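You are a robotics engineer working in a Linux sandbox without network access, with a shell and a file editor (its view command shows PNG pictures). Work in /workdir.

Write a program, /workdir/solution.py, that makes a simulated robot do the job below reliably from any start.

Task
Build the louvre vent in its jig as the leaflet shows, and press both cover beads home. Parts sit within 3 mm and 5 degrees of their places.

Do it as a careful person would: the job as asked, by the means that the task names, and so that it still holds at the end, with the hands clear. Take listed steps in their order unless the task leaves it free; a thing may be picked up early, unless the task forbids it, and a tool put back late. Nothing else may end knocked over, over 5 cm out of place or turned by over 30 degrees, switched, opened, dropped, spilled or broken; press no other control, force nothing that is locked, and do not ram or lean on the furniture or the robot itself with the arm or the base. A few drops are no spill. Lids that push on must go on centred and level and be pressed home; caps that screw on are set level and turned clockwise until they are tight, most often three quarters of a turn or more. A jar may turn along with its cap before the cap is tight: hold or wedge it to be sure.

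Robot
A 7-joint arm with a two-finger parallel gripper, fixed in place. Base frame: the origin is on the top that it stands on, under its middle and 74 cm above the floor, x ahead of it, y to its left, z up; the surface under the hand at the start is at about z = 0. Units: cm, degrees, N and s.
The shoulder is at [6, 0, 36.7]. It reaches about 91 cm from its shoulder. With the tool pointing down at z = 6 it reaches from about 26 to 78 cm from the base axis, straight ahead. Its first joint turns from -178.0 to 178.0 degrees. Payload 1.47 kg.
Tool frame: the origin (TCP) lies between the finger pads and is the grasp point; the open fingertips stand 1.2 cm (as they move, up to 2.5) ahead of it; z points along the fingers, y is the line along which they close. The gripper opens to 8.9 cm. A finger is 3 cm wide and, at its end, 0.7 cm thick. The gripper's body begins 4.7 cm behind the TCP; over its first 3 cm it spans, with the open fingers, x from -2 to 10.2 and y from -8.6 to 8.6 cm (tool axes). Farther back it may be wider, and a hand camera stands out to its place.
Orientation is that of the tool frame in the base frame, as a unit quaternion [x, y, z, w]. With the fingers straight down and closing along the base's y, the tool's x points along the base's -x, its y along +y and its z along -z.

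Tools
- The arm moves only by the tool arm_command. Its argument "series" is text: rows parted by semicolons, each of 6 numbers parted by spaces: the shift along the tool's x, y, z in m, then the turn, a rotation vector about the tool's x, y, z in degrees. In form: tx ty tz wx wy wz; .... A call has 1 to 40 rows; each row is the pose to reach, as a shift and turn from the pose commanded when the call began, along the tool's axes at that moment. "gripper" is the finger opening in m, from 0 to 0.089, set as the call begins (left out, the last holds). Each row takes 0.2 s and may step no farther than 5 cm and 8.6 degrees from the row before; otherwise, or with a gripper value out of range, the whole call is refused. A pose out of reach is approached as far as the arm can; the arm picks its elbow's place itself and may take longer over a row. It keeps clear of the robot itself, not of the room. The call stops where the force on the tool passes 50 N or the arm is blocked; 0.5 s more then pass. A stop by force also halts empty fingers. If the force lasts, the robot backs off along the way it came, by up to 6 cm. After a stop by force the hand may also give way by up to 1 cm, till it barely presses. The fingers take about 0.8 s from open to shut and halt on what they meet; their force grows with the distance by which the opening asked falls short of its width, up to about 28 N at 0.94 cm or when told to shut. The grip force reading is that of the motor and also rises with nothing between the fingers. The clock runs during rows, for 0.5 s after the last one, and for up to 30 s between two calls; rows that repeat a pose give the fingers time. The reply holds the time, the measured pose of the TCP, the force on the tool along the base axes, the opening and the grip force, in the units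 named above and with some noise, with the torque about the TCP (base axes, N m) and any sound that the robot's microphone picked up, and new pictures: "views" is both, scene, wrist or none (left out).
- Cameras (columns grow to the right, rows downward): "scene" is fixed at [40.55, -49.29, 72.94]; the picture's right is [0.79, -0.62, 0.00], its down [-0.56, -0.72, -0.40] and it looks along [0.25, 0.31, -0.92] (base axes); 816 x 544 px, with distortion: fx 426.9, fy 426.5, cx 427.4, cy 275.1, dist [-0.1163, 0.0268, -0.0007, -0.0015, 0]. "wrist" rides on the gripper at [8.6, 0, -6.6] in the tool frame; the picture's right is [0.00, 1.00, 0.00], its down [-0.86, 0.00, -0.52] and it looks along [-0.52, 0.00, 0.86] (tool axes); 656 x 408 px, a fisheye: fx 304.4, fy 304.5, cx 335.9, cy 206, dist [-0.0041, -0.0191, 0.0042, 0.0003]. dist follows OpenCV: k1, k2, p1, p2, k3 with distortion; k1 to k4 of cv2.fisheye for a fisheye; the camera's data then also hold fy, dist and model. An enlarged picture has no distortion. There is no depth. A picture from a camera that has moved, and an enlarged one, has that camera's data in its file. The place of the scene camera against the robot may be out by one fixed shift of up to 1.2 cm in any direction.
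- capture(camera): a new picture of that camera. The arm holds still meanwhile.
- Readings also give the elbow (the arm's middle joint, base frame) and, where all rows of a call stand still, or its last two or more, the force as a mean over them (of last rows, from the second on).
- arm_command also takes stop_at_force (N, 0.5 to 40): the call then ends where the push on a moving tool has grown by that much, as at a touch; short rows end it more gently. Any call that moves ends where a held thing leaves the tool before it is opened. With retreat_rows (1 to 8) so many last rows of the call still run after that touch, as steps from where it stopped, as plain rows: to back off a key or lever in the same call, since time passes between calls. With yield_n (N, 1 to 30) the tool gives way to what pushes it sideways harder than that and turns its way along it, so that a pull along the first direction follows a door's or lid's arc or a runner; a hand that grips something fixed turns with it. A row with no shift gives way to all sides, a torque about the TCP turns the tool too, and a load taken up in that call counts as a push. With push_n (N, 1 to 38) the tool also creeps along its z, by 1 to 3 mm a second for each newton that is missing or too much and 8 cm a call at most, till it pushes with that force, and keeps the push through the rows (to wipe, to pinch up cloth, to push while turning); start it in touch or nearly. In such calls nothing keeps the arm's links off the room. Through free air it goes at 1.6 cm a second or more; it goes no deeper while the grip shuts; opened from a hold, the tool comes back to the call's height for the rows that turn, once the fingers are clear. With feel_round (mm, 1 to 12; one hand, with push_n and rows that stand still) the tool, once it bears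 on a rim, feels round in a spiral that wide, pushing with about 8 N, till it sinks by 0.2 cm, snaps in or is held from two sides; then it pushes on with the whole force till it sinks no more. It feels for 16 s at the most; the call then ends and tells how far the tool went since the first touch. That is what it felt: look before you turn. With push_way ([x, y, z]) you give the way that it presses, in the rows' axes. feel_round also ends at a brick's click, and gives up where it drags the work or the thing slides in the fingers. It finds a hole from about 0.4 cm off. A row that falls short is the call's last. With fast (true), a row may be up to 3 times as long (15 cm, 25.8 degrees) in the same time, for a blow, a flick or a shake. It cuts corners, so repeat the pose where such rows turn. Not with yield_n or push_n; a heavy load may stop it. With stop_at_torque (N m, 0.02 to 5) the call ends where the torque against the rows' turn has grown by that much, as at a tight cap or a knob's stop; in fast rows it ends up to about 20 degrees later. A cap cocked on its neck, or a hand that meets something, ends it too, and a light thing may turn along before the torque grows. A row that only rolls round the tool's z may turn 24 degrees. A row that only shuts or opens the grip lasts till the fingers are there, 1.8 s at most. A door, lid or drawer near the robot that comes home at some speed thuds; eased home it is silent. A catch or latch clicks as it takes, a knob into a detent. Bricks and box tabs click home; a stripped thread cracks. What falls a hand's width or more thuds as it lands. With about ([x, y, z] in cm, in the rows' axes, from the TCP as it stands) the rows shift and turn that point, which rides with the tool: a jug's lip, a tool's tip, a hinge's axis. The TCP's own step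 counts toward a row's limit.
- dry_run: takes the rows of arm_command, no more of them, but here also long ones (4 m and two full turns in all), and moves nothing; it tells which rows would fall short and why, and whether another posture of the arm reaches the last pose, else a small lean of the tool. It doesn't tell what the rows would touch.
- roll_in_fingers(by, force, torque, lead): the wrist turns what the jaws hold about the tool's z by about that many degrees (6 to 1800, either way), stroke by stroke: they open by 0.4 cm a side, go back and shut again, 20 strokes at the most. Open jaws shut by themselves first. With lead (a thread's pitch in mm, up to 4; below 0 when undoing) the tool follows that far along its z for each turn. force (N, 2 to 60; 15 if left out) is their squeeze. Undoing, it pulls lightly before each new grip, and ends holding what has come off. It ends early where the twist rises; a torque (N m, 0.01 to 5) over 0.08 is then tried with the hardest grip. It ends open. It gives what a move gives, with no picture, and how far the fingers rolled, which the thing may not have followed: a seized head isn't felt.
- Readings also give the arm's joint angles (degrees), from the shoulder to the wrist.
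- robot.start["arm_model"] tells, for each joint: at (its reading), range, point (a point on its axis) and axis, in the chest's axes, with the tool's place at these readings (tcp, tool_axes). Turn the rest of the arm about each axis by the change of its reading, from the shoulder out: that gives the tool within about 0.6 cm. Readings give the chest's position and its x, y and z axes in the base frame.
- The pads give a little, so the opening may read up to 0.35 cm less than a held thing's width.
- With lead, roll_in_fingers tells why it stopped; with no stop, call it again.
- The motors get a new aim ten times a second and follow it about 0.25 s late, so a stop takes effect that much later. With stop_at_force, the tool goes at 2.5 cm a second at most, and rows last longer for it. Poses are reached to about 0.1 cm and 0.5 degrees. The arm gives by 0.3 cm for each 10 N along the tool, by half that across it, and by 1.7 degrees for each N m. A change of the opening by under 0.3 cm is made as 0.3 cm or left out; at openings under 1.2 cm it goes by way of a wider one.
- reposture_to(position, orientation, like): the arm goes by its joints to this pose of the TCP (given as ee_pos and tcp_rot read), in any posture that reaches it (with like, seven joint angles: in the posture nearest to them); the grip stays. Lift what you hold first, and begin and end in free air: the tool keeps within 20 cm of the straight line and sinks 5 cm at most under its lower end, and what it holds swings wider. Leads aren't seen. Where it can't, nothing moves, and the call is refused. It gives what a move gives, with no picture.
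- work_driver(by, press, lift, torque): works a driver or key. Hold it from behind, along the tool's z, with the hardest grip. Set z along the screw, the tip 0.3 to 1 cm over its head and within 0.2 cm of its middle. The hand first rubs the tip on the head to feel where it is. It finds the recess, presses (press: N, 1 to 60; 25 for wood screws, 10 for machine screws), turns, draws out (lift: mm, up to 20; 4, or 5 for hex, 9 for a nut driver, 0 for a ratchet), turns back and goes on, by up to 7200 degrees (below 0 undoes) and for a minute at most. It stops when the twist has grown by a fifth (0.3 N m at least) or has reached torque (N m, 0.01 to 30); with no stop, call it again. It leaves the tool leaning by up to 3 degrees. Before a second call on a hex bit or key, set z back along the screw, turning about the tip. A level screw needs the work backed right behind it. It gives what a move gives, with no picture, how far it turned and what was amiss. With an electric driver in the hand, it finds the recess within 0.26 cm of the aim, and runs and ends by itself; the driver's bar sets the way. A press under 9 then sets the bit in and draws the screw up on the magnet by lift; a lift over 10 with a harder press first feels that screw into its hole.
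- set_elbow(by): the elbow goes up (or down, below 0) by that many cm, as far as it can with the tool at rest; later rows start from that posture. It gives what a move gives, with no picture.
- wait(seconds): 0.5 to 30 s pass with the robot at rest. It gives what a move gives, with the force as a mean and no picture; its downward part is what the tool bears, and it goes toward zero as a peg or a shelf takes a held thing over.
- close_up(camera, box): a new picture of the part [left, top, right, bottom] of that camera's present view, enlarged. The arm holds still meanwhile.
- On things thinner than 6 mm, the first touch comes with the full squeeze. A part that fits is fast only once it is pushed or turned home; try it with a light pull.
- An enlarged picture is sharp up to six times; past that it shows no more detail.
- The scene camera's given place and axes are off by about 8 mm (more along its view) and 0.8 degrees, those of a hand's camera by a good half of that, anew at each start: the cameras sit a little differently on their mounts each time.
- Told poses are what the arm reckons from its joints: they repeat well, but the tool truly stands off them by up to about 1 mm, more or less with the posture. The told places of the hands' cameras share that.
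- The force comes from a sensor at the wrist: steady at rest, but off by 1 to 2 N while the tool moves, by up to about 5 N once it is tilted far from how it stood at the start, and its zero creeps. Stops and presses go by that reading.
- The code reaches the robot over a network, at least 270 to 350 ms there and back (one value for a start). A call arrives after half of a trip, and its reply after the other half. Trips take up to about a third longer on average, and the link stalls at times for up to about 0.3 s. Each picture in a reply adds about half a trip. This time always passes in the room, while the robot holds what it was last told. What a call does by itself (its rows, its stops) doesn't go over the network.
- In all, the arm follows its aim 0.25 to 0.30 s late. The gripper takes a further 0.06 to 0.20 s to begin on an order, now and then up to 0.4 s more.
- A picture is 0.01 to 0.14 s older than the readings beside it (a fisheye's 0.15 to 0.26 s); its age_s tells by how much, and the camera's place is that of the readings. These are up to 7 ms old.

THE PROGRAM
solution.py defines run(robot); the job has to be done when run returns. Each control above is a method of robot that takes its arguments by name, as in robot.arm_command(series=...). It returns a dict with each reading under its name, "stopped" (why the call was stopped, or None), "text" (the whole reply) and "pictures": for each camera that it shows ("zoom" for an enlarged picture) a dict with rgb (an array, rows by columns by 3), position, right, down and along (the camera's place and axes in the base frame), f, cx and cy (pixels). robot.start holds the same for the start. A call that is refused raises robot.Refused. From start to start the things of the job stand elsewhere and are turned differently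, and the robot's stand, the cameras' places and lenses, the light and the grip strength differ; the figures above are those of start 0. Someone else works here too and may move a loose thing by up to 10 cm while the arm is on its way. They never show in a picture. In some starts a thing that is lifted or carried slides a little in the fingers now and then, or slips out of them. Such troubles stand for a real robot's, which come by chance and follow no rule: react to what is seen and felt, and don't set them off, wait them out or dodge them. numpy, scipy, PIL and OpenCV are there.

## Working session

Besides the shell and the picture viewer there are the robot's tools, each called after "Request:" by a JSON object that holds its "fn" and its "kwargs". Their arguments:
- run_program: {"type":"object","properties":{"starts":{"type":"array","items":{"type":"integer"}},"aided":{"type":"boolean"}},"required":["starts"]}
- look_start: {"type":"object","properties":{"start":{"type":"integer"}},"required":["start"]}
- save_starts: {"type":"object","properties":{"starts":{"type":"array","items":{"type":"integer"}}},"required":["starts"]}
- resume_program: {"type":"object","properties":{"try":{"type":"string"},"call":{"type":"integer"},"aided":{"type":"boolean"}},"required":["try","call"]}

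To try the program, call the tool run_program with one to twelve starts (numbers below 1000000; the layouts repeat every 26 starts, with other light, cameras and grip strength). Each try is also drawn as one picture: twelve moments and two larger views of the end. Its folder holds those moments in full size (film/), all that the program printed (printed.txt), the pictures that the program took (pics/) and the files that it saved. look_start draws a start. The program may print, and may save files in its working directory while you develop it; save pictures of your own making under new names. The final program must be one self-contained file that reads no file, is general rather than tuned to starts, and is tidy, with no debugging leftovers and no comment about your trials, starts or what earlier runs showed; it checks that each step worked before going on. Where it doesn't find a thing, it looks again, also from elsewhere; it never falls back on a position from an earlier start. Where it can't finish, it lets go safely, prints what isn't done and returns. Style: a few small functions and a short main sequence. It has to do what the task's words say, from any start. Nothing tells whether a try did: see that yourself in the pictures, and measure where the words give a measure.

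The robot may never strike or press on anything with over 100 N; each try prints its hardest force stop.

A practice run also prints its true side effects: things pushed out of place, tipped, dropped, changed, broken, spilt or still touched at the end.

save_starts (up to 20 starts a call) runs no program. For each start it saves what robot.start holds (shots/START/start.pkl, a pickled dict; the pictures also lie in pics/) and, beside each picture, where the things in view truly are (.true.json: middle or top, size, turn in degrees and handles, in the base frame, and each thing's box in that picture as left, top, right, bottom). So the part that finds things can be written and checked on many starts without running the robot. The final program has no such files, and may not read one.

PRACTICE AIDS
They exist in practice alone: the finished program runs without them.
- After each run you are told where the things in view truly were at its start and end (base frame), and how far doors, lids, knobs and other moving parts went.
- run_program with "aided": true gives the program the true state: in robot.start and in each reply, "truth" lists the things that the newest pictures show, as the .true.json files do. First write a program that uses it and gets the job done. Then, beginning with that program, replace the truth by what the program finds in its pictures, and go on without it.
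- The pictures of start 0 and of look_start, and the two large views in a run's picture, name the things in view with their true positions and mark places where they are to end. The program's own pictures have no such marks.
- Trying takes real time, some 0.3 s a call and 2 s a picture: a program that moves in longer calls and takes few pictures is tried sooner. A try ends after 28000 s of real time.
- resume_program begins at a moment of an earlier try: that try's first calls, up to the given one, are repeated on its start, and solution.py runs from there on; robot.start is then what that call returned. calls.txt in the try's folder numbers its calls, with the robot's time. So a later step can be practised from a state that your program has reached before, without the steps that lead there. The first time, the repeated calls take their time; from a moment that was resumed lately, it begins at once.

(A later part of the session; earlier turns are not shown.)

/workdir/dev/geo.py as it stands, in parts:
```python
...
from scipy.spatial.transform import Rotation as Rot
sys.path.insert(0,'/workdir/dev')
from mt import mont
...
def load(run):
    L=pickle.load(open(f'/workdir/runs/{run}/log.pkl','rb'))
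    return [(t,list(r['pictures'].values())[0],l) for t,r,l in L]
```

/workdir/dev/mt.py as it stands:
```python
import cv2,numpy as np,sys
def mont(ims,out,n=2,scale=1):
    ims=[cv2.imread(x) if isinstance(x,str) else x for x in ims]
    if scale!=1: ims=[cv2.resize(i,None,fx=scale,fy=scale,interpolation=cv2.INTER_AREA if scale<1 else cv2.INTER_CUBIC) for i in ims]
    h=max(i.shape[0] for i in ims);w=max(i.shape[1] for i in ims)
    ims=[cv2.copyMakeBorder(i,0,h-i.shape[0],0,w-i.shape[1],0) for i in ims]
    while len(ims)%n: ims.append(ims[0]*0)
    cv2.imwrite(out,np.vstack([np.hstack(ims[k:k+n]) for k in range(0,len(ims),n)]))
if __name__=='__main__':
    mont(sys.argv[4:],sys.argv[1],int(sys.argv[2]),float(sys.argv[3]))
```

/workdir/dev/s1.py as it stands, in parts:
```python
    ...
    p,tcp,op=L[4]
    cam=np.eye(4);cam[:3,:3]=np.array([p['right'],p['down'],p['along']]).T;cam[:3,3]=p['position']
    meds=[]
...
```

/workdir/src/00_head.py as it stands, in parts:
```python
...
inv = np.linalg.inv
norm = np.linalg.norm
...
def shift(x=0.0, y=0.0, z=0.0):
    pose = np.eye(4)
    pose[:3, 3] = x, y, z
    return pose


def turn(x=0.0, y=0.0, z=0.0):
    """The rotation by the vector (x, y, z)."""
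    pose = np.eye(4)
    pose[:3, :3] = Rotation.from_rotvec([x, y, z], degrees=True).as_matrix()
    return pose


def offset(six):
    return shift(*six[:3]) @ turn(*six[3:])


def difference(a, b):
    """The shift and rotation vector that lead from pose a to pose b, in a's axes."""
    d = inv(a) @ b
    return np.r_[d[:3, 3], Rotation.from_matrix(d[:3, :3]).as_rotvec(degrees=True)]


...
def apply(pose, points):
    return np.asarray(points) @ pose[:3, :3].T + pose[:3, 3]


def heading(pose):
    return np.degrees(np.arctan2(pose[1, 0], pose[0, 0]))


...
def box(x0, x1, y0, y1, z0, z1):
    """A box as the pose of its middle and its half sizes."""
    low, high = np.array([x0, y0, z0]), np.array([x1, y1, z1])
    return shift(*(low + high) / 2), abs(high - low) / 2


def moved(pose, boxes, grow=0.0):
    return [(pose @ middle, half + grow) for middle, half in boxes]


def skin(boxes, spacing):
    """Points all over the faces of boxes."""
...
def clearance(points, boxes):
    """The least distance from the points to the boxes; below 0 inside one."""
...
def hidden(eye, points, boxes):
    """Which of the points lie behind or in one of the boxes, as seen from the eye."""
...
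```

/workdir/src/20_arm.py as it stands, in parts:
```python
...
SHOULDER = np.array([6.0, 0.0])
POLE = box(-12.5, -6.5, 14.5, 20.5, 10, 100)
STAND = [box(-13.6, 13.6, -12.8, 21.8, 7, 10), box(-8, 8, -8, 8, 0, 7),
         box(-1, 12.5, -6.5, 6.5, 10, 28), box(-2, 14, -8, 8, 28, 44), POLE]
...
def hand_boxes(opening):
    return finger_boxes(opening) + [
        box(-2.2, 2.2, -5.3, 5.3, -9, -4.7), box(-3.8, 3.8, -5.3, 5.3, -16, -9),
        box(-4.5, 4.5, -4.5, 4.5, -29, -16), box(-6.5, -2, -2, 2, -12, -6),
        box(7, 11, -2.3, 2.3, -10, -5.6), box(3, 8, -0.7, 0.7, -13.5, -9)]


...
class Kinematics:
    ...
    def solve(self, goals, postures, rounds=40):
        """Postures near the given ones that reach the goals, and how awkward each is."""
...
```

View /workdir/pics/m.png

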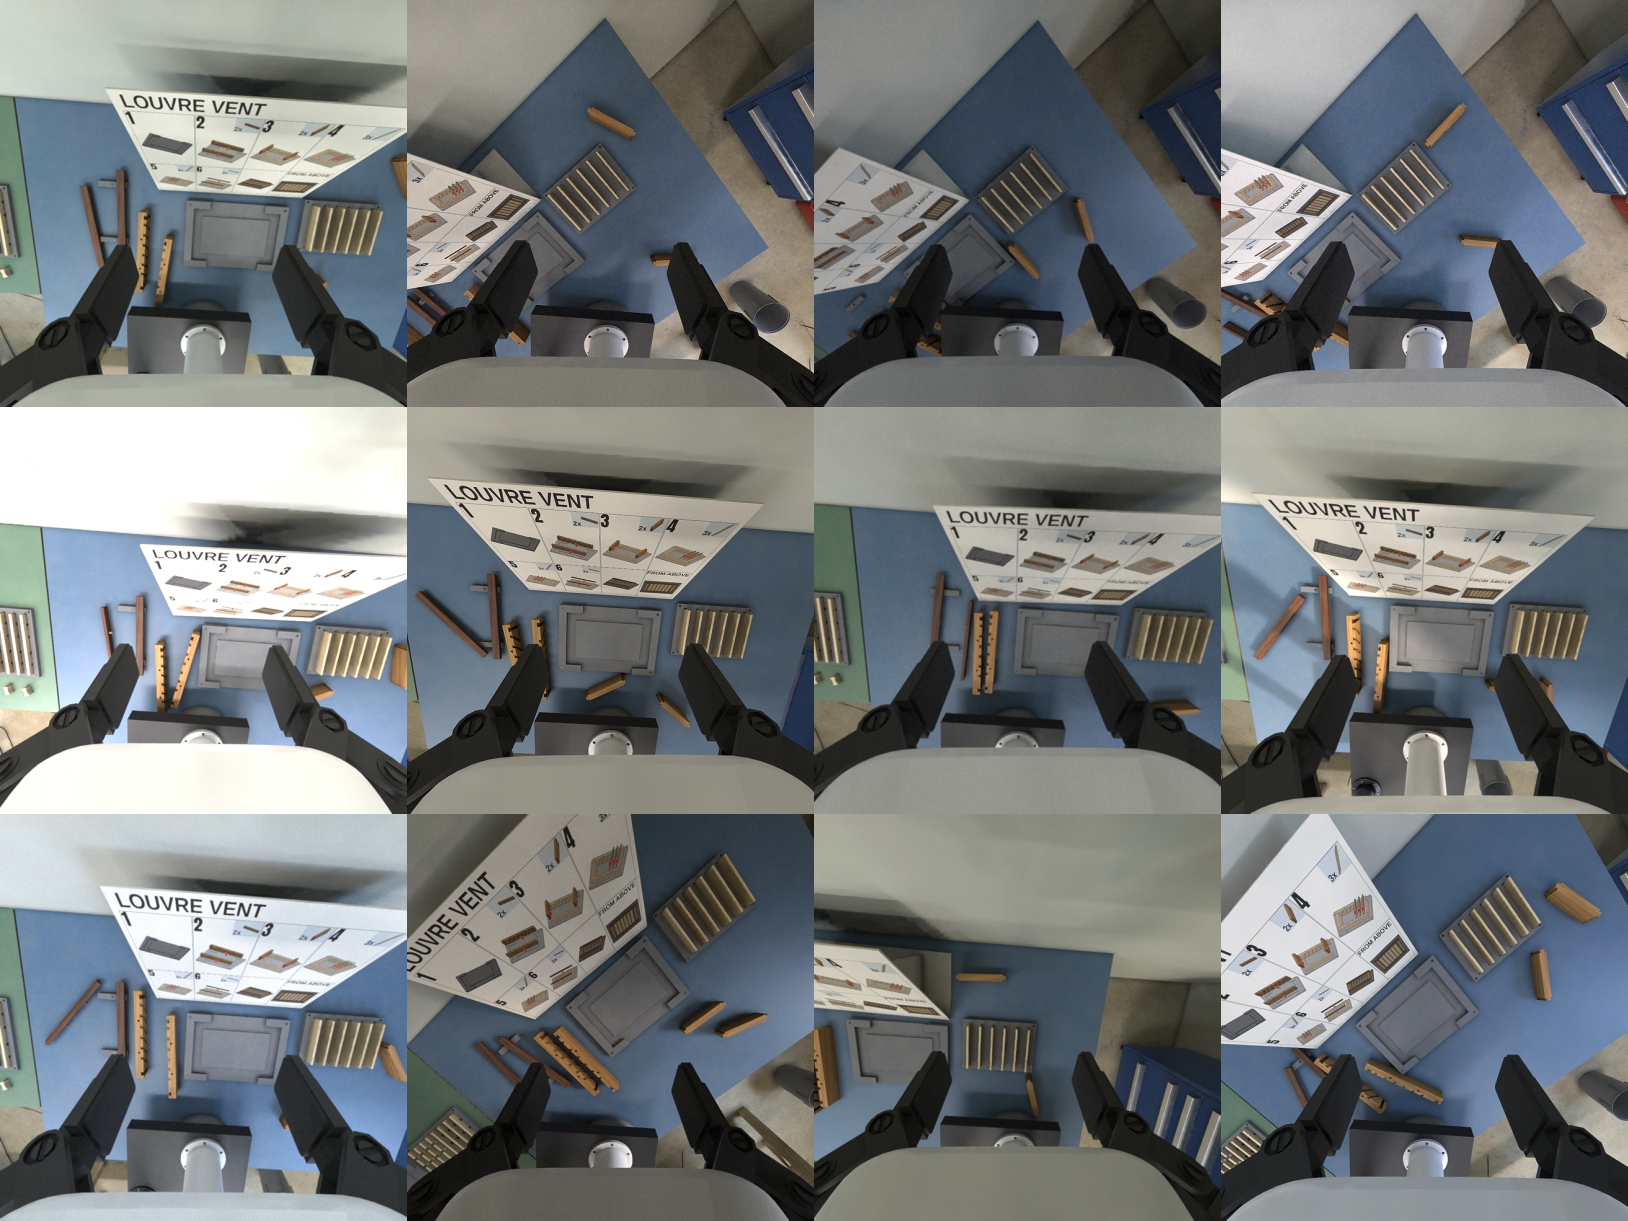

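```bash
cd /workdir && cat > src/10_shapes.py <<'EOF'


# ---------------------------------------------------------------- the kit's shapes

UP = np.array([0.0, 0.0, 1.0])
LEAN = 40
SEATS = 3.1 * np.arange(2.5, -3, -1)
SOCKET, PEG, FLOOR = 11.2, 4.65, 0.8


def unit(vectors):
    return vectors / norm(vectors, axis=-1, keepdims=True)


def level(corners, z):
    return np.array([[x, y, z] for x, y in corners])


def rectangle(x, y, z):
    return level([(x, y), (-x, y), (-x, -y), (x, -y)], z)


def circle(x, y, z, radius):
    angles = np.radians(np.arange(0, 360, 22.5))
    return level(zip(x + radius * np.cos(angles), y + radius * np.sin(angles)), z)


def mark(corners, face=UP):
    """A line on a face, as edges: their two ends and the normals of the two faces there."""
    return [(a, b, face, face) for a, b in zip(corners, corners[1:])]


def loft(*rings):
    """The edges of a body, from its counter-clockwise sections, top first."""
    walls = [unit(np.cross(low - high, np.roll(high, -1, 0) - high))
             for high, low in zip(rings, rings[1:])]
    faces, edges = [0 * rings[0] + UP, *walls, 0 * rings[0] - UP], []
    for ring, above, below in zip(rings, faces, faces[1:]):
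        edges += zip(ring, np.roll(ring, -1, 0), above, below)
    for high, low, wall in zip(rings, rings[1:], walls):
        edges += zip(high, low, np.roll(wall, 1, 0), wall)
    return edges


def prism(corners, top, bottom):
    return loft(level(corners, top), level(corners, bottom))


def bevelled(x, y, height, bevel):
    return loft(rectangle(x - bevel, y - bevel, 0), rectangle(x, y, -bevel),
                rectangle(x, y, bevel - height), rectangle(x - bevel, y - bevel, -height))


def rim(x, y, z, radius):
    ring = circle(x, y, z, radius)
    return mark([*ring, ring[0]])


class Shape:
    """A thing's edges, sampled for fitting to pictures, and boxes that it fills."""

    def __init__(self, name, tint, size, edges, boxes, spacing=0.2, gaps=()):
        self.name, self.tint, self.size, self.boxes = name, tint, np.array(size), boxes
        samples = []
        for a, b, *faces in edges:
            count = max(1, int(norm(np.subtract(b, a)) / spacing - 0.5))
            for share in (np.arange(count) + 1) / (count + 1):
                point = a + share * np.subtract(b, a)
                if clearance(point, gaps) > 0:
                    samples.append([point, unit(np.subtract(b, a)), *faces])
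        self.samples = np.array(samples)


def side_shape(hand):
    """A side whose slats lean toward +x and whose grooves open toward hand * y."""
    socket = np.array([(0.495, 1.1), (0.675, 0.35), (-0.675, 0.35), (-0.495, 1.1)])
    edges = prism([(12.7, 1.1), *socket + (SOCKET, 0), *socket - (SOCKET, 0), (-12.7, 1.1),
                   (-12.7, -1.1), (12.7, -1.1)], 0, -4)
    edges += rim(PEG, 0, 0, 0.322) + rim(-PEG, 0, 0, 0.322)
    slope = np.tan(np.radians(LEAN))
    for x in SEATS:
        edges += mark(level([(x + 0.99, 1.1), (x + 0.99, 0.45), (x + 1.9, 0.45)], 0))
        for wall in (x + 1.11, x + 1.96):
            edges += mark([(wall - z * slope, 1.1, -z) for z in (0.4, 3)], (0, 1, 0))
    mouths = [box(x + 0.95, x + 2.1, 1, 1.2, -0.1, 0.1) for x in SEATS]
    cores = [(-12.7, 12.7, -1.1, 0.35), (-10.5, 10.5, 0.35, 1.1), (11.9, 12.7, 0.35, 1.1),
             (-12.7, -11.9, 0.35, 1.1)]
    shape = Shape("side", "wood", (25.4, 2.2, 4), edges,
                  [box(a, b, hand * c, hand * d, -4, 0) for a, b, c, d in cores], gaps=mouths)
    shape.samples[..., 1] *= hand
    return shape


def end_shape():
    half = np.array([(5.98, -0.9), (5.98, -0.45), (6.7, -0.64), (6.7, 0.64), (5.98, 0.45), (5.98, 0.9)])
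    return Shape("end", "wood", (13.4, 1.8, 4), prism([*half, *-half], 0, -4),
                 [box(-5.98, 5.98, -0.9, 0.9, -4, 0), box(-6.7, 6.7, -0.5, 0.5, -4, 0)], 0.12)


def bead_shape():
    edges = bevelled(12.7, 1.1, 1, 0.1)
    for x in (-PEG, PEG):
        edges += loft(circle(x, 0, -1, 0.3), circle(x, 0, -1.8, 0.3))
    return Shape("bead", "bead", (25.4, 2.2, 1), edges, [box(-12.6, 12.6, -1.03, 1.03, -0.95, -0.05)])


def jig_shape():
    wall = np.array([(9.4, -10.3), (14.9, -10.3), (14.9, 10.3), (9.4, 10.3), (9.4, 8.25),
                     (12.75, 8.25), (12.75, -8.25), (9.4, -8.25)])
    edges = prism(wall, 1.75, FLOOR) + prism(-wall, 1.75, FLOOR)
    edges += loft(rectangle(14.9, 10.3, FLOOR), rectangle(14.9, 10.3, 0))
    edges += loft(rectangle(10.1, 5.95, 1.2), rectangle(10.1, 5.95, FLOOR))
    boxes, seams = [box(-14.9, 14.9, -10.3, 10.3, 0, FLOOR), box(-10.1, 10.1, -5.95, 5.95, 0, 1.2)], []
    for x, y in product((-1, 1), (-1, 1)):
        edges += rim(13.9 * x, 9.3 * y, 1.8, 0.36)
        boxes += [box(12.75 * x, 14.9 * x, 0, 10.3 * y, 0, 1.75),
                  box(9.4 * x, 14.9 * x, 8.25 * y, 10.3 * y, 0, 1.75)]
        seams += [box(14.8 * x, 15 * x, 0, 10.4 * y, 0.7, 0.9), box(9.4 * x, 15 * x, 10.2 * y, 10.4 * y, 0.7, 0.9)]
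    return Shape("jig", "grey", (29.8, 20.6, 0), edges, boxes, 0.3, seams)


SIDES = {hand: side_shape(hand) for hand in (-1, 1)}
END, BEAD, JIG = end_shape(), bead_shape(), jig_shape()
SLAT = Shape("slat", "slat", (13.2, 0.6, 4), bevelled(6.6, 0.3, 4, 0.13),
             [box(-6.5, 6.5, -0.22, 0.22, -3.92, -0.08)])
EOF
cat > src/30_vision.py <<'EOF'


# ---------------------------------------------------------------- pictures

TINTS = {"bench": (0, 0), "grey": (0.33, 0.025), "slat": (0.68, -0.01), "wood": (1.05, 0),
         "bead": (0.8, 0.14), "other": (0.3, -0.2)}


def camera_pose(picture):
    pose = shift(*picture["position"])
    axes = np.transpose([picture["right"], picture["down"], picture["along"]])
    pose[:3, :3] = Rotation.from_matrix(axes).as_matrix()
    return pose


def sample(image, pixels):
    """The image's values at an array of pixel positions."""
    flat = pixels.reshape(len(pixels), -1, 2).astype(np.float32)
    values = cv2.remap(image, flat, None, cv2.INTER_LINEAR, borderMode=cv2.BORDER_CONSTANT)
    return values.reshape(*pixels.shape[:-1], -1)


class View:
    """A picture without distortion. The camera's true place is its told one times `error`."""

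    def __init__(self, picture, error, blockers):
        self.told, self.error, self.blockers = camera_pose(picture), error, blockers
        self.f, self.centre = picture["f"], np.array([picture["cx"], picture["cy"]])
        self.image = np.log(cv2.GaussianBlur(picture["rgb"].astype(np.float32), (0, 0), 0.9) + 12)
        self.size = np.array(self.image.shape[1::-1])

    def pose(self):
        return self.told @ self.error

    def project(self, points, nudge=np.eye(4)):
        seen = apply(inv(self.pose() @ nudge), points)
        return self.f * seen[..., :2] / np.maximum(seen[..., 2:], 0.1) + self.centre

    def tint(self):
        """Each pixel's warmth and redness, which hardly change with the light's strength."""
        red, green, blue = cv2.split(np.log(np.exp(self.image) - 8))
        return np.dstack([red - blue, red - green - 0.43 * (red - blue)])

    def kinds(self, bench):
        """For each pixel how much it looks like each tint; all zero where the robot is in the way."""
        tint = self.tint() - np.float32(bench)
        tint[..., 0] = np.clip(tint[..., 0], 0, 1.1)
        odds = [np.exp(-0.5 * (((tint - np.float32(mean)) / np.float32([0.12, 0.04])) ** 2).sum(2))
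                for mean in TINTS.values()]
        kinds = np.dstack(odds) / (sum(odds) + 1e-12)[..., None]
        free = np.ones(kinds.shape[:2], np.uint8)
        for block in self.blockers:
            corners = skin([block], 3)
            corners = corners[apply(inv(self.pose()), corners)[:, 2] > 1.5]
            if len(corners):
                cv2.fillConvexPoly(free, cv2.convexHull(self.project(corners).astype(np.int32)), 0)
        return kinds * free[..., None]

    def directions(self, blur):
        """The edges' directions, with their angles doubled so that their sign drops out."""
        x, y = (cv2.Sobel(self.image, cv2.CV_32F, k, 1 - k, scale=1 / 8) for k in (1, 0))
        field = np.dstack([(x * x - y * y).sum(2), 2 * (x * y).sum(2)])
        field /= (x * x + y * y).sum(2, keepdims=True) + 0.05 ** 2
        return cv2.GaussianBlur(field, (0, 0), blur)

    def edges(self, shape, pose, boxes):
        """The shape's edge points that are in sight, and the edges' normals in the picture."""
        points, along, *faces = shape.samples.transpose(1, 0, 2)
        eye = self.pose()[:3, 3]
        ray = unit(apply(inv(pose), eye) - points)
        one, two = ((face * ray).sum(1) for face in faces)
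        fold = (faces[0] * faces[1]).sum(1)
        smooth = (np.minimum(one, two) > 0) & (fold > 0.9) & (fold < 0.999)
        pixels = self.project(apply(pose, points))
        seen = (np.maximum(one, two) > 0.05) & ~smooth & (abs(pixels - self.size / 2) < self.size / 2 - 6).all(1)
        seen[seen] = ~hidden(eye, apply(pose, points[seen] + 0.03 * (faces[0] + faces[1])[seen]),
                             self.blockers + boxes + moved(pose, shape.boxes))
        run = self.project(apply(pose, points[seen] + 0.01 * along[seen])) - pixels[seen]
        return points[seen], unit(run[:, ::-1] * [1, -1] + 1e-12)

    def nearest_edges(self, pixels, normals, reach):
        """How far along each normal the likeliest edge lies, and how clear it is (0 to 1)."""
        steps = np.arange(-np.ceil(2 * reach) - 2, np.ceil(2 * reach) + 3)
        lines = pixels[:, None] + steps[:, None] * normals[:, None]
        aside = 1.5 * normals[:, None, ::-1] * [1, -1]
        profile = sum(sample(self.image, np.clip(lines + k * aside, 0, self.size - 1)) for k in (-1, 0, 1))
        slope = norm(np.gradient(profile, axis=1), axis=2) / 3
        left, middle, right = slope[:, :-2], slope[:, 1:-1], slope[:, 2:]
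        clear = np.where((middle > left) & (middle >= right), middle ** 2 / (middle ** 2 + 0.04 ** 2), 0)
        best = np.arange(len(pixels)), (clear * np.exp(-0.5 * (steps[1:-1] / reach) ** 2)).argmax(1)
        bend = np.minimum(left[best] + right[best] - 2 * middle[best], -1e-6)
        return steps[1:-1][best[1]] + np.clip((left[best] - right[best]) / bend / 2, -1, 1), clear[best]


# ---------------------------------------------------------------- finding things roughly

CELL = 0.5


def bench_tint(views):
    tints = np.vstack([view.tint()[::4, ::4].reshape(-1, 2) for view in views])
    return np.median(tints[(tints[:, 0] < -0.15) & (tints[:, 0] > -0.7)], 0)


class Chart:
    """The tints of a square of the bench as the views show them from above."""

    def __init__(self, views, bench, middle, reach):
        steps = np.arange(-reach, reach, CELL)
        self.places = np.dstack(np.meshgrid(middle[0] + steps, middle[1] + steps))
        self.views, self.kinds = views, [view.kinds(bench) for view in views]

    def layer(self, height):
        points = np.dstack([self.places, np.full(self.places.shape[:2], height)])
        total = sum(sample(kinds, view.project(points)) for view, kinds in zip(self.views, self.kinds))
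        return dict(zip(TINTS, cv2.split(total / (total.sum(2, keepdims=True) + 0.2))))

    def best(self, tint, length, width, height, taken=()):
        """The best match for a rectangle of that tint on the blue bench: its score and pose."""
        layer = self.layer(height)
        inside = layer[tint] - layer["bench"]
        for pose, size in taken:
            local = (self.places - pose[:2, 3]) @ unit(pose[:2, :2].T).T
            inside[(abs(local) < np.array(size[:2]) / 2 + 0.6).all(2)] = -0.3
        around = np.minimum(layer["bench"] * 2, 1) - layer["other"]
        count = int(np.hypot(length + 6, width + 6) / CELL / 2)
        grid = CELL * np.dstack(np.meshgrid(*[np.arange(-count, count + 1)] * 2))
        matches = []
        for angle in range(0, 180, 3):
            local = abs(grid @ turn(z=angle)[:2, :2]) - (length / 2, width / 2)
            core, near = (np.clip(0.5 + (out - local) / CELL, 0, 1).prod(2) for out in (0, 2))
            score = (cv2.filter2D(inside, -1, core / core.sum(), borderType=cv2.BORDER_CONSTANT) + 0.5 *
                     cv2.filter2D(around, -1, (near - core) / (near - core).sum(), borderType=cv2.BORDER_CONSTANT))
            cell = np.unravel_index(score.argmax(), score.shape)
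            matches.append((score[cell], shift(*self.places[cell], height) @ turn(z=angle)))
        return max(matches, key=lambda match: match[0])


# ---------------------------------------------------------------- fitting edges

def rates(view, pose, points, with_camera=False):
    """How the points move in the picture with the six (or twelve) unknowns of a fit."""
    here = view.project(apply(pose, points))
    nudges = [offset(0.01 * axis) for axis in np.eye(6)]
    there = [view.project(apply(pose @ nudge, points)) for nudge in nudges]
    there += [view.project(apply(pose, points), nudge) for nudge in nudges if with_camera]
    return here, (np.array(there) - here) / 0.01


def search(views, shape, pose, spread, boxes):
    """The pose on a grid around the given one whose edges match the pictures best."""
    chosen = np.argsort(np.array(spread) * [1, 1, 1, 0.02, *[shape.size[0] / 150] * 2])[-3:]
    grid = np.zeros((15 ** 3, 6))
    grid[:, chosen] = list(product(np.linspace(-2, 2, 15), repeat=3))
    score = -0.004 * (grid ** 2).sum(1)
    for view in views:
        points, normals = view.edges(shape, pose, boxes)
        if len(points) > 20:
            every = 1 + len(points) // 400
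            here, change = rates(view, pose, points[::every])
            x, y = normals[::every].T
            step = norm(change, axis=2).mean(1) * spread * 4 / 14
            field = view.directions(max(1.0, 0.5 * step.max()))
            found = sample(field, here + np.tensordot(grid * spread, change, 1))
            match = (found * np.c_[x * x - y * y, 2 * x * y]).sum(2).mean(1)
            score += match / max(match.max(), 0.02) * len(points) / len(shape.samples) / len(views) * 3
    return pose @ offset(grid[score.argmax()] * spread)


def fit(views, shape, guess, spread, boxes=(), camera_spread=()):
    """Fits a shape's edges to the views. Gives its pose and the share of the edges found.

    `spread` tells how far the guess may be off. With `camera_spread`, the camera's error,
    which the views share, is corrected as well.
    """
    boxes, firmness = list(boxes), 1 / np.r_[spread, camera_spread] ** 2
    pose, support = search(views, shape, guess, spread, boxes), 0.0
    for reach in (5, 4, 3, 2, 2, 1.5, 1.5):
        slack = np.r_[difference(guess, pose), difference(np.eye(4), views[0].error)][:len(firmness)]
        matrix, pull, hits = np.diag(firmness), -firmness * slack, [np.zeros(10)]
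        for view in views:
            points, normals = view.edges(shape, pose, boxes)
            if len(points):
                here, change = rates(view, pose, points, len(firmness) > 6)
                gap, clear = view.nearest_edges(here, normals, reach)
                across, weight = (change * normals).sum(2), 0.2 * clear / (1 + (2 * gap / reach) ** 2) ** 2
                matrix += (across * weight) @ across.T
                pull += (across * weight) @ gap
                hits.append((clear > 0.15) & (abs(gap) < 1.5))
        step, support = np.linalg.solve(matrix, pull), np.concatenate(hits).mean()
        pose = pose @ offset(step[:6])
        if len(step) > 6:
            views[0].error[:] = views[0].error @ offset(step[6:])
    return pose, support
EOF
cat > dev/env.py <<'EOF'
import sys,pickle,glob,json,time
for _f in sorted(glob.glob('/workdir/src/*.py')): exec(compile(open(_f).read(),_f,'exec'))
sys.path.insert(0,'/workdir/dev')
from mt import mont
np.set_printoptions(precision=2,suppress=True,linewidth=170)
def bgr(view): return np.clip(np.exp(view.image)-12,0,255).astype(np.uint8)[:,:,::-1].copy()
def draw(view,items,boxes=(),scale=1):
    im=cv2.resize(bgr(view),None,fx=scale,fy=scale,interpolation=cv2.INTER_CUBIC)
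    for shape,pose in items:
        other=[b for s,p in items if p is not pose for b in moved(p,s.boxes)]
        pts,n=view.edges(shape,pose,list(boxes)+other)
        if not len(pts): continue
        px=view.project(apply(pose,pts));gap,cl=view.nearest_edges(px,n,1.5)
        for p,g,c in zip(px,gap,cl):
            q=(p+.5)*scale-.5
            cv2.circle(im,(int(q[0]*16),int(q[1]*16)),10,(0,255,0) if c>.15 and abs(g)<1.5 else (0,0,255),-1,cv2.LINE_AA,4)
    return im
def truth(start):
    T=[]
    for f in glob.glob(f'/workdir/shots/{start%26}/pics/*.true.json'):
        for t in json.load(open(f))['things']:
            if not any(u['centre']==t['centre'] for u in T): T.append(t)
    return T
EOF
cat > dev/s2.py <<'EOF'
from env import *
ims=[]
for d in ['008_start13']+['009_start%d'%k for k in (0,2,3,4,8,9,11,14,16,21,23,25)]:
    L=pickle.load(open(f'/workdir/runs/{d}/survey.pkl','rb'));T=truth(int(d.split('start')[1]))
    t0=time.time()
    V=[View(p,np.eye(4),moved(tcp,hand_boxes(op))+STAND[:1]+[POLE]) for p,tcp,op in L]
    b=bench_tint(V);C=Chart(V,b,(30,8),85)
    s,J=C.best('grey',29.8,20.6,1.2)
    if J[:2,1]@(J[:2,3]-SHOULDER)<0: J=J@turn(z=180)
    out=f'{d} jig {s:.2f} {J[:2,3]} {heading(J):.0f} |'
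    taken=[(J,(29.8,20.6)),(J@shift(30.55,5),(23,17))]
    for name,tint,l,w,h,n in (('side','wood',25.4,2.2,4,3),('end','wood',13.4,1.8,4,3),('bead','bead',25.4,2.2,1.6,3)):
        out+=' '+name
        for k in range(n):
            s,P=C.best(tint,l,w,h,taken)
            if k<2: taken.append((P,(l,w)))
            e=min(norm(np.array(t['centre'][:2])-P[:2,3]) for t in T if name in t['name'])
            out+=f' {s:.2f}'+(f'({e:.1f})' if k<2 else '')
    print(out,round(time.time()-t0,1))
    l=C.layer(4);l2=C.layer(1.4)
    ims.append((np.dstack([l['bench']*.6+l2['grey']*.5+l2['bead'],l['wood']*.6+l2['grey']*.5+l['slat'],l['wood']+l2['grey']*.5+l2['bead']]).clip(0,1)*255).astype(np.uint8)[::-1])
mont(ims[1:],'/workdir/pics/m.png',4,1.15)
EOF
cd dev && python3 s2.py
```

```text
008_start13 jig 1.31 [34.5 -8. ] -90 | side 1.03(0.1) 0.96(0.5) 0.51 end 1.11(0.4) 1.04(0.4) 0.29 bead 1.18(0.3) 0.96(0.4) 0.24 10.1
009_start0 jig 1.35 [35.  -7.5] -90 | side 1.16(0.6) 1.03(1.0) 0.55 end 1.20(0.4) 1.17(0.4) 0.82 bead 1.30(0.5) 1.24(0.5) 0.23 10.5
009_start2 jig 1.33 [22.5 26.5] -45 | side 1.20(0.6) 1.17(0.7) 0.51 end 1.23(0.8) 1.10(0.7) 0.39 bead 1.29(0.4) 1.24(0.1) 0.28 10.2
009_start3 jig 1.30 [23. 20.] -45 | side 1.14(0.1) 1.04(0.9) 0.43 end 1.02(0.7) 0.88(0.6) 0.35 bead 1.28(0.2) 1.21(0.3) 0.26 10.3
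009_start4 jig 1.34 [22.5 27. ] -45 | side 1.16(0.6) 1.14(0.4) 0.56 end 1.21(0.5) 1.15(0.8) 0.27 bead 1.22(0.9) 1.11(1.1) 0.26 10.6
009_start8 jig 1.30 [ 30.  -12.5] -90 | side 0.77(0.9) 0.65(1.2) 0.48 end 1.20(0.8) 1.00(0.3) 0.41 bead 1.07(0.2) 0.84(0.5) 0.23 10.5
009_start9 jig 1.33 [35.5  2.5] -90 | side 1.13(0.4) 1.12(0.5) 0.57 end 1.08(0.3) 1.08(0.7) 0.27 bead 1.29(0.8) 1.24(0.5) 0.25 10.1
009_start11 jig 1.33 [ 35.  -12.5] -90 | side 0.88(0.5) 0.87(0.2) 0.51 end 1.07(1.0) 1.05(0.5) 0.27 bead 1.20(0.5) 0.77(0.2) 0.23 10.7
009_start14 jig 1.28 [35.5 -2.5] -90 | side 1.13(0.5) 0.97(1.8) 0.62 end 1.13(0.4) 1.10(0.3) 0.41 bead 1.27(0.4) 1.25(0.5) 0.24 10.5
009_start16 jig 1.29 [35.5 -7.5] -90 | side 1.10(0.5) 1.08(0.4) 0.64 end 1.18(0.3) 1.07(0.6) 0.31 bead 1.26(0.5) 1.04(0.9) 0.24 10.1
009_start21 jig 1.36 [50.  -1.5] -45 | side 1.10(0.3) 1.06(0.6) 0.54 end 1.17(1.2) 1.10(0.8) 0.59 bead 1.28(0.5) 1.21(0.7) 0.23 10.0
009_start23 jig 1.29 [30. 38.] -90 | side 1.19(0.5) 1.16(0.8) 0.40 end 0.75(0.5) 0.39(59.7) 0.36 bead 1.14(0.5) 0.79(0.5) 0.33 10.5
009_start25 jig 1.32 [44.5  5.5] -45 | side 1.12(0.6) 1.10(0.6) 0.60 end 1.20(0.4) 1.19(0.2) 0.72 bead 1.23(0.4) 1.13(0.8) 0.24 10.3
```

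View /workdir/pics/m.png

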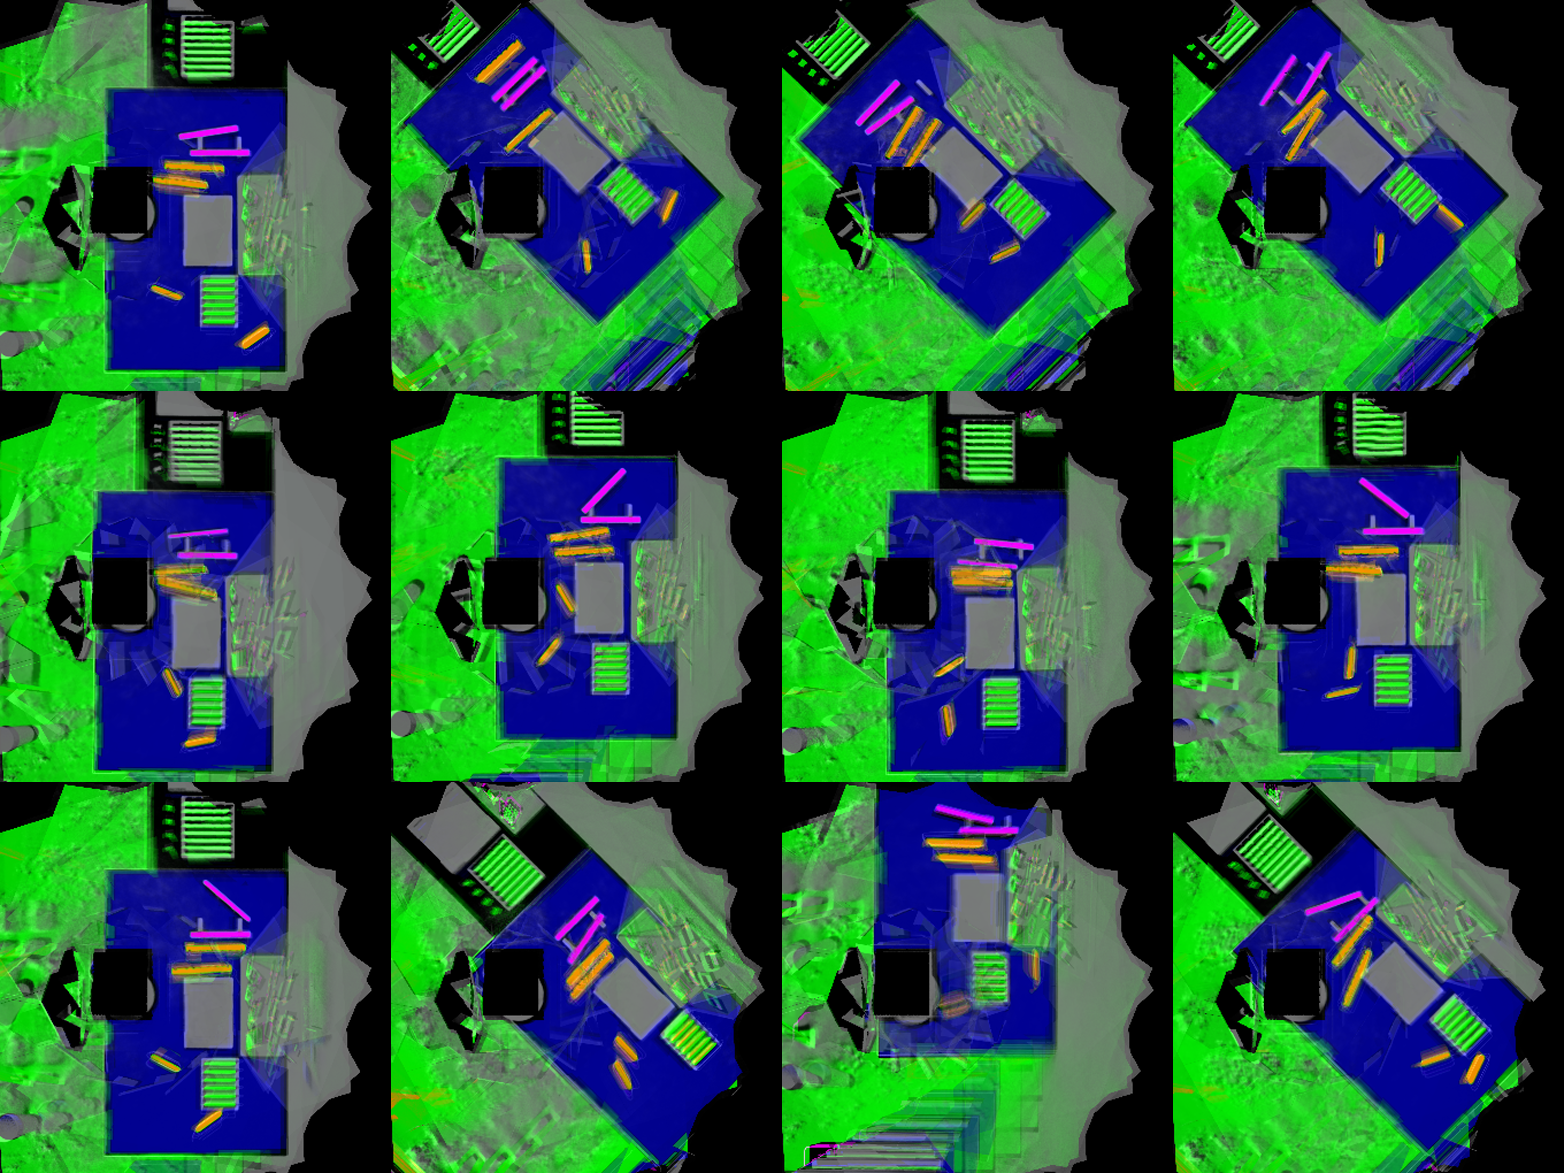

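```bash
cd /workdir && python3 dev/mt.py pics/m.png 4 0.6 $(ls runs/009_start23/pics/*_zoom.png | head -8)
```

```text
(no output)
```

View /workdir/pics/m.png

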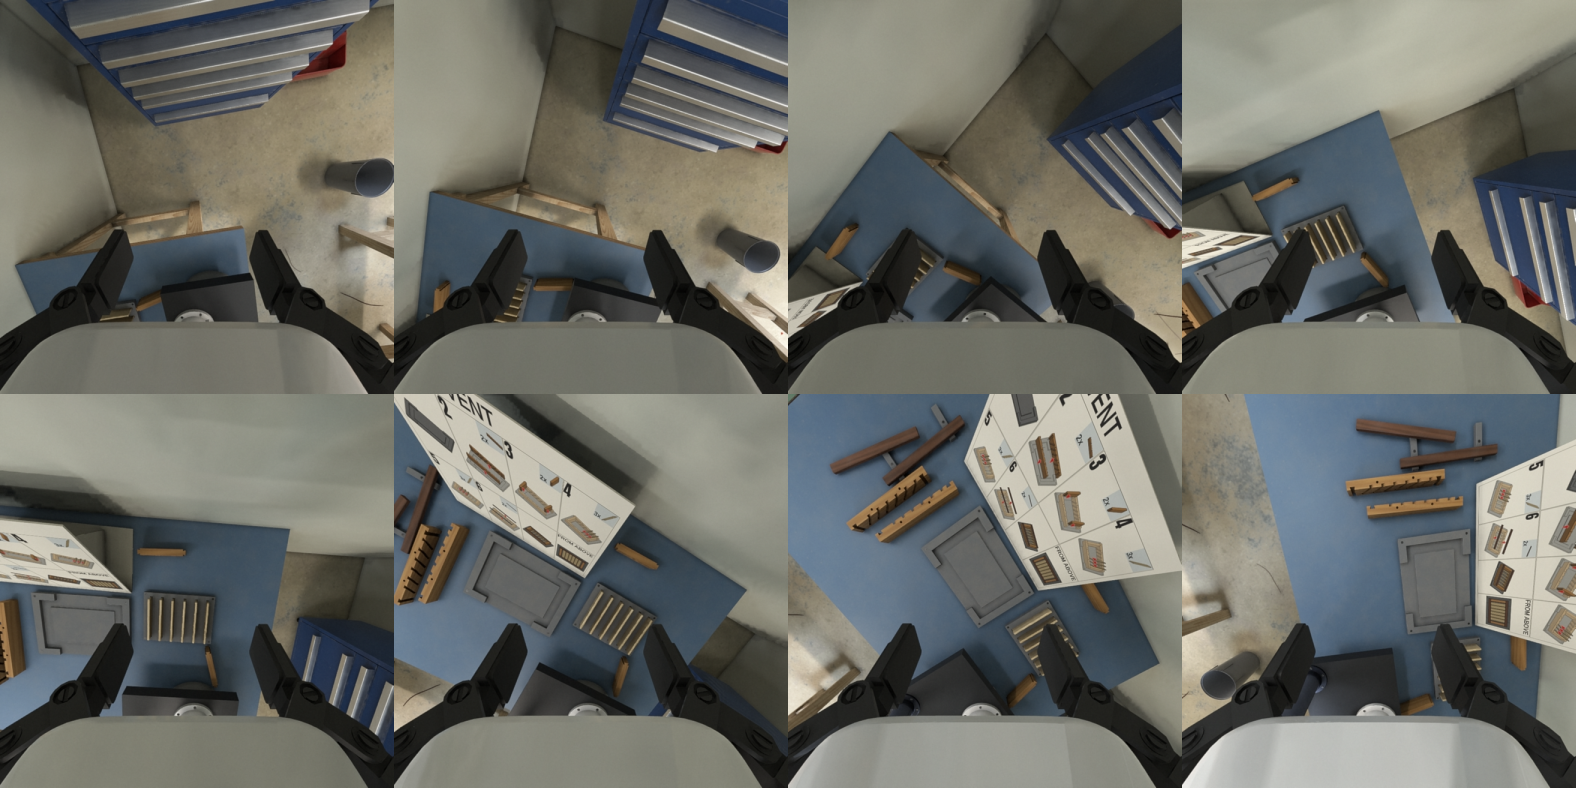

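```bash
cd /workdir/dev && cat > s3.py <<'EOF'
from env import *
for s in range(26):
    T=truth(s);sl=[t for t in T if 'slat' in t['name']]
    lf=[t for t in T if 'leaf' in t['name']]
    yaw=sl[0]['yaw'];R=turn(z=yaw)
    c=min(sl,key=lambda t:np.dot(t['centre'],R[:3,0]))['centre']
    J=shift(c[0],c[1],0)@R@shift(-21.8,-5,0)
    o=f'{s} n{len(sl)} J{J[:2,3].round(1)} {yaw:.0f}'
    for t in lf: o+=f" leaf {apply(inv(J),t['centre']).round(1)} {t['yaw']-yaw:.0f} {t['size']}"
    for t in T:
        if 'end' in t['name'] or 'bead' in t['name']:
            r=norm(np.array(t['centre'][:2])-SHOULDER)
            if r>68 or r<22: o+=f" {t['name'][-4:]} r{r:.0f}"
    print(o)
EOF
python3 s3.py; cd ..; python3 dev/mt.py pics/m.png 2 1.2 runs/009_start23/pics/$(ls runs/009_start23/pics | grep zoom.png | sed -n 5p) runs/009_start3/pics/$(ls runs/009_start3/pics | grep zoom.png | sed -n 7p)
```

```text
0 n6 J[35.  -7.5] -90  end r74
1 n6 J[30.   2.5] -90 leaf [-3.  23.7 13.3] 0 [42.0, 19.3, 26.5]  end r21
2 n6 J[22.9 26.6] -45
3 n6 J[22.9 19.5] -45 leaf [-3.4 23.2 13.3] 0 [42.0, 19.3, 26.5]  end r22
4 n6 J[22.9 26.6] -45 leaf [-2.9 23.7 13.3] 0 [42.0, 19.3, 26.5]
5 n6 J[35.  -7.5] -90
6 n6 J[35.  -2.5] -90 leaf [-5.8 23.5 13.3] 0 [42.0, 19.3, 26.5]
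7 n6 J[ 35.  -17.5] -90 leaf [-4.  22.2 13.3] 1 [42.0, 19.3, 26.5]
8 n6 J[ 30.  -12.5] -90 leaf [-3.4 22.9 13.3] 2 [42.0, 19.3, 26.5]
9 n6 J[35.   2.5] -90  end r14  end r21
10 n6 J[30.  -2.5] -90 leaf [-4.4 21.7 13.3] -1 [42.0, 19.3, 26.5]
11 n6 J[ 35.  -12.4] -90
12 n6 J[44.1  5.4] -45
13 n6 J[35.  -7.4] -90
14 n6 J[35.  -2.5] -90 leaf [-6.1 22.1 13.3] 0 [42.0, 19.3, 26.5]
15 n6 J[30.  -2.5] -90 leaf [-5.6 22.9 13.3] 0 [42.0, 19.3, 26.5]
16 n6 J[35.  -7.5] -90
17 n6 J[ 35.  -17.5] -90 leaf [-9.7 22.7 13.3] -1 [42.0, 19.3, 26.5]
18 n6 J[30.   2.5] -90 leaf [-3.  23.7 13.3] 0 [42.0, 19.3, 26.5]
19 n6 J[35.  -2.5] -90
20 n6 J[44.1  5.4] -45 leaf [-2.9 23.7 13.3] 0 [42.0, 19.3, 26.5]
21 n6 J[51.2 -1.7] -45 leaf [-3.4 22.5 13.3] -3 [42.0, 19.3, 26.5]
22 n6 J[51.2 -1.7] -45 leaf [-2.9 23.7 13.3] 0 [42.0, 19.3, 26.5]
23 n6 J[30.  37.6] -90 leaf [-5.4 22.2 13.3] -1 [42.0, 19.3, 26.5]  end r14 bead r77 bead r81
24 n6 J[ 35.  -12.5] -90 leaf [-7.4 22.5 13.3] 3 [42.0, 19.3, 26.5]
25 n6 J[44.1  5.4] -45  end r78
```

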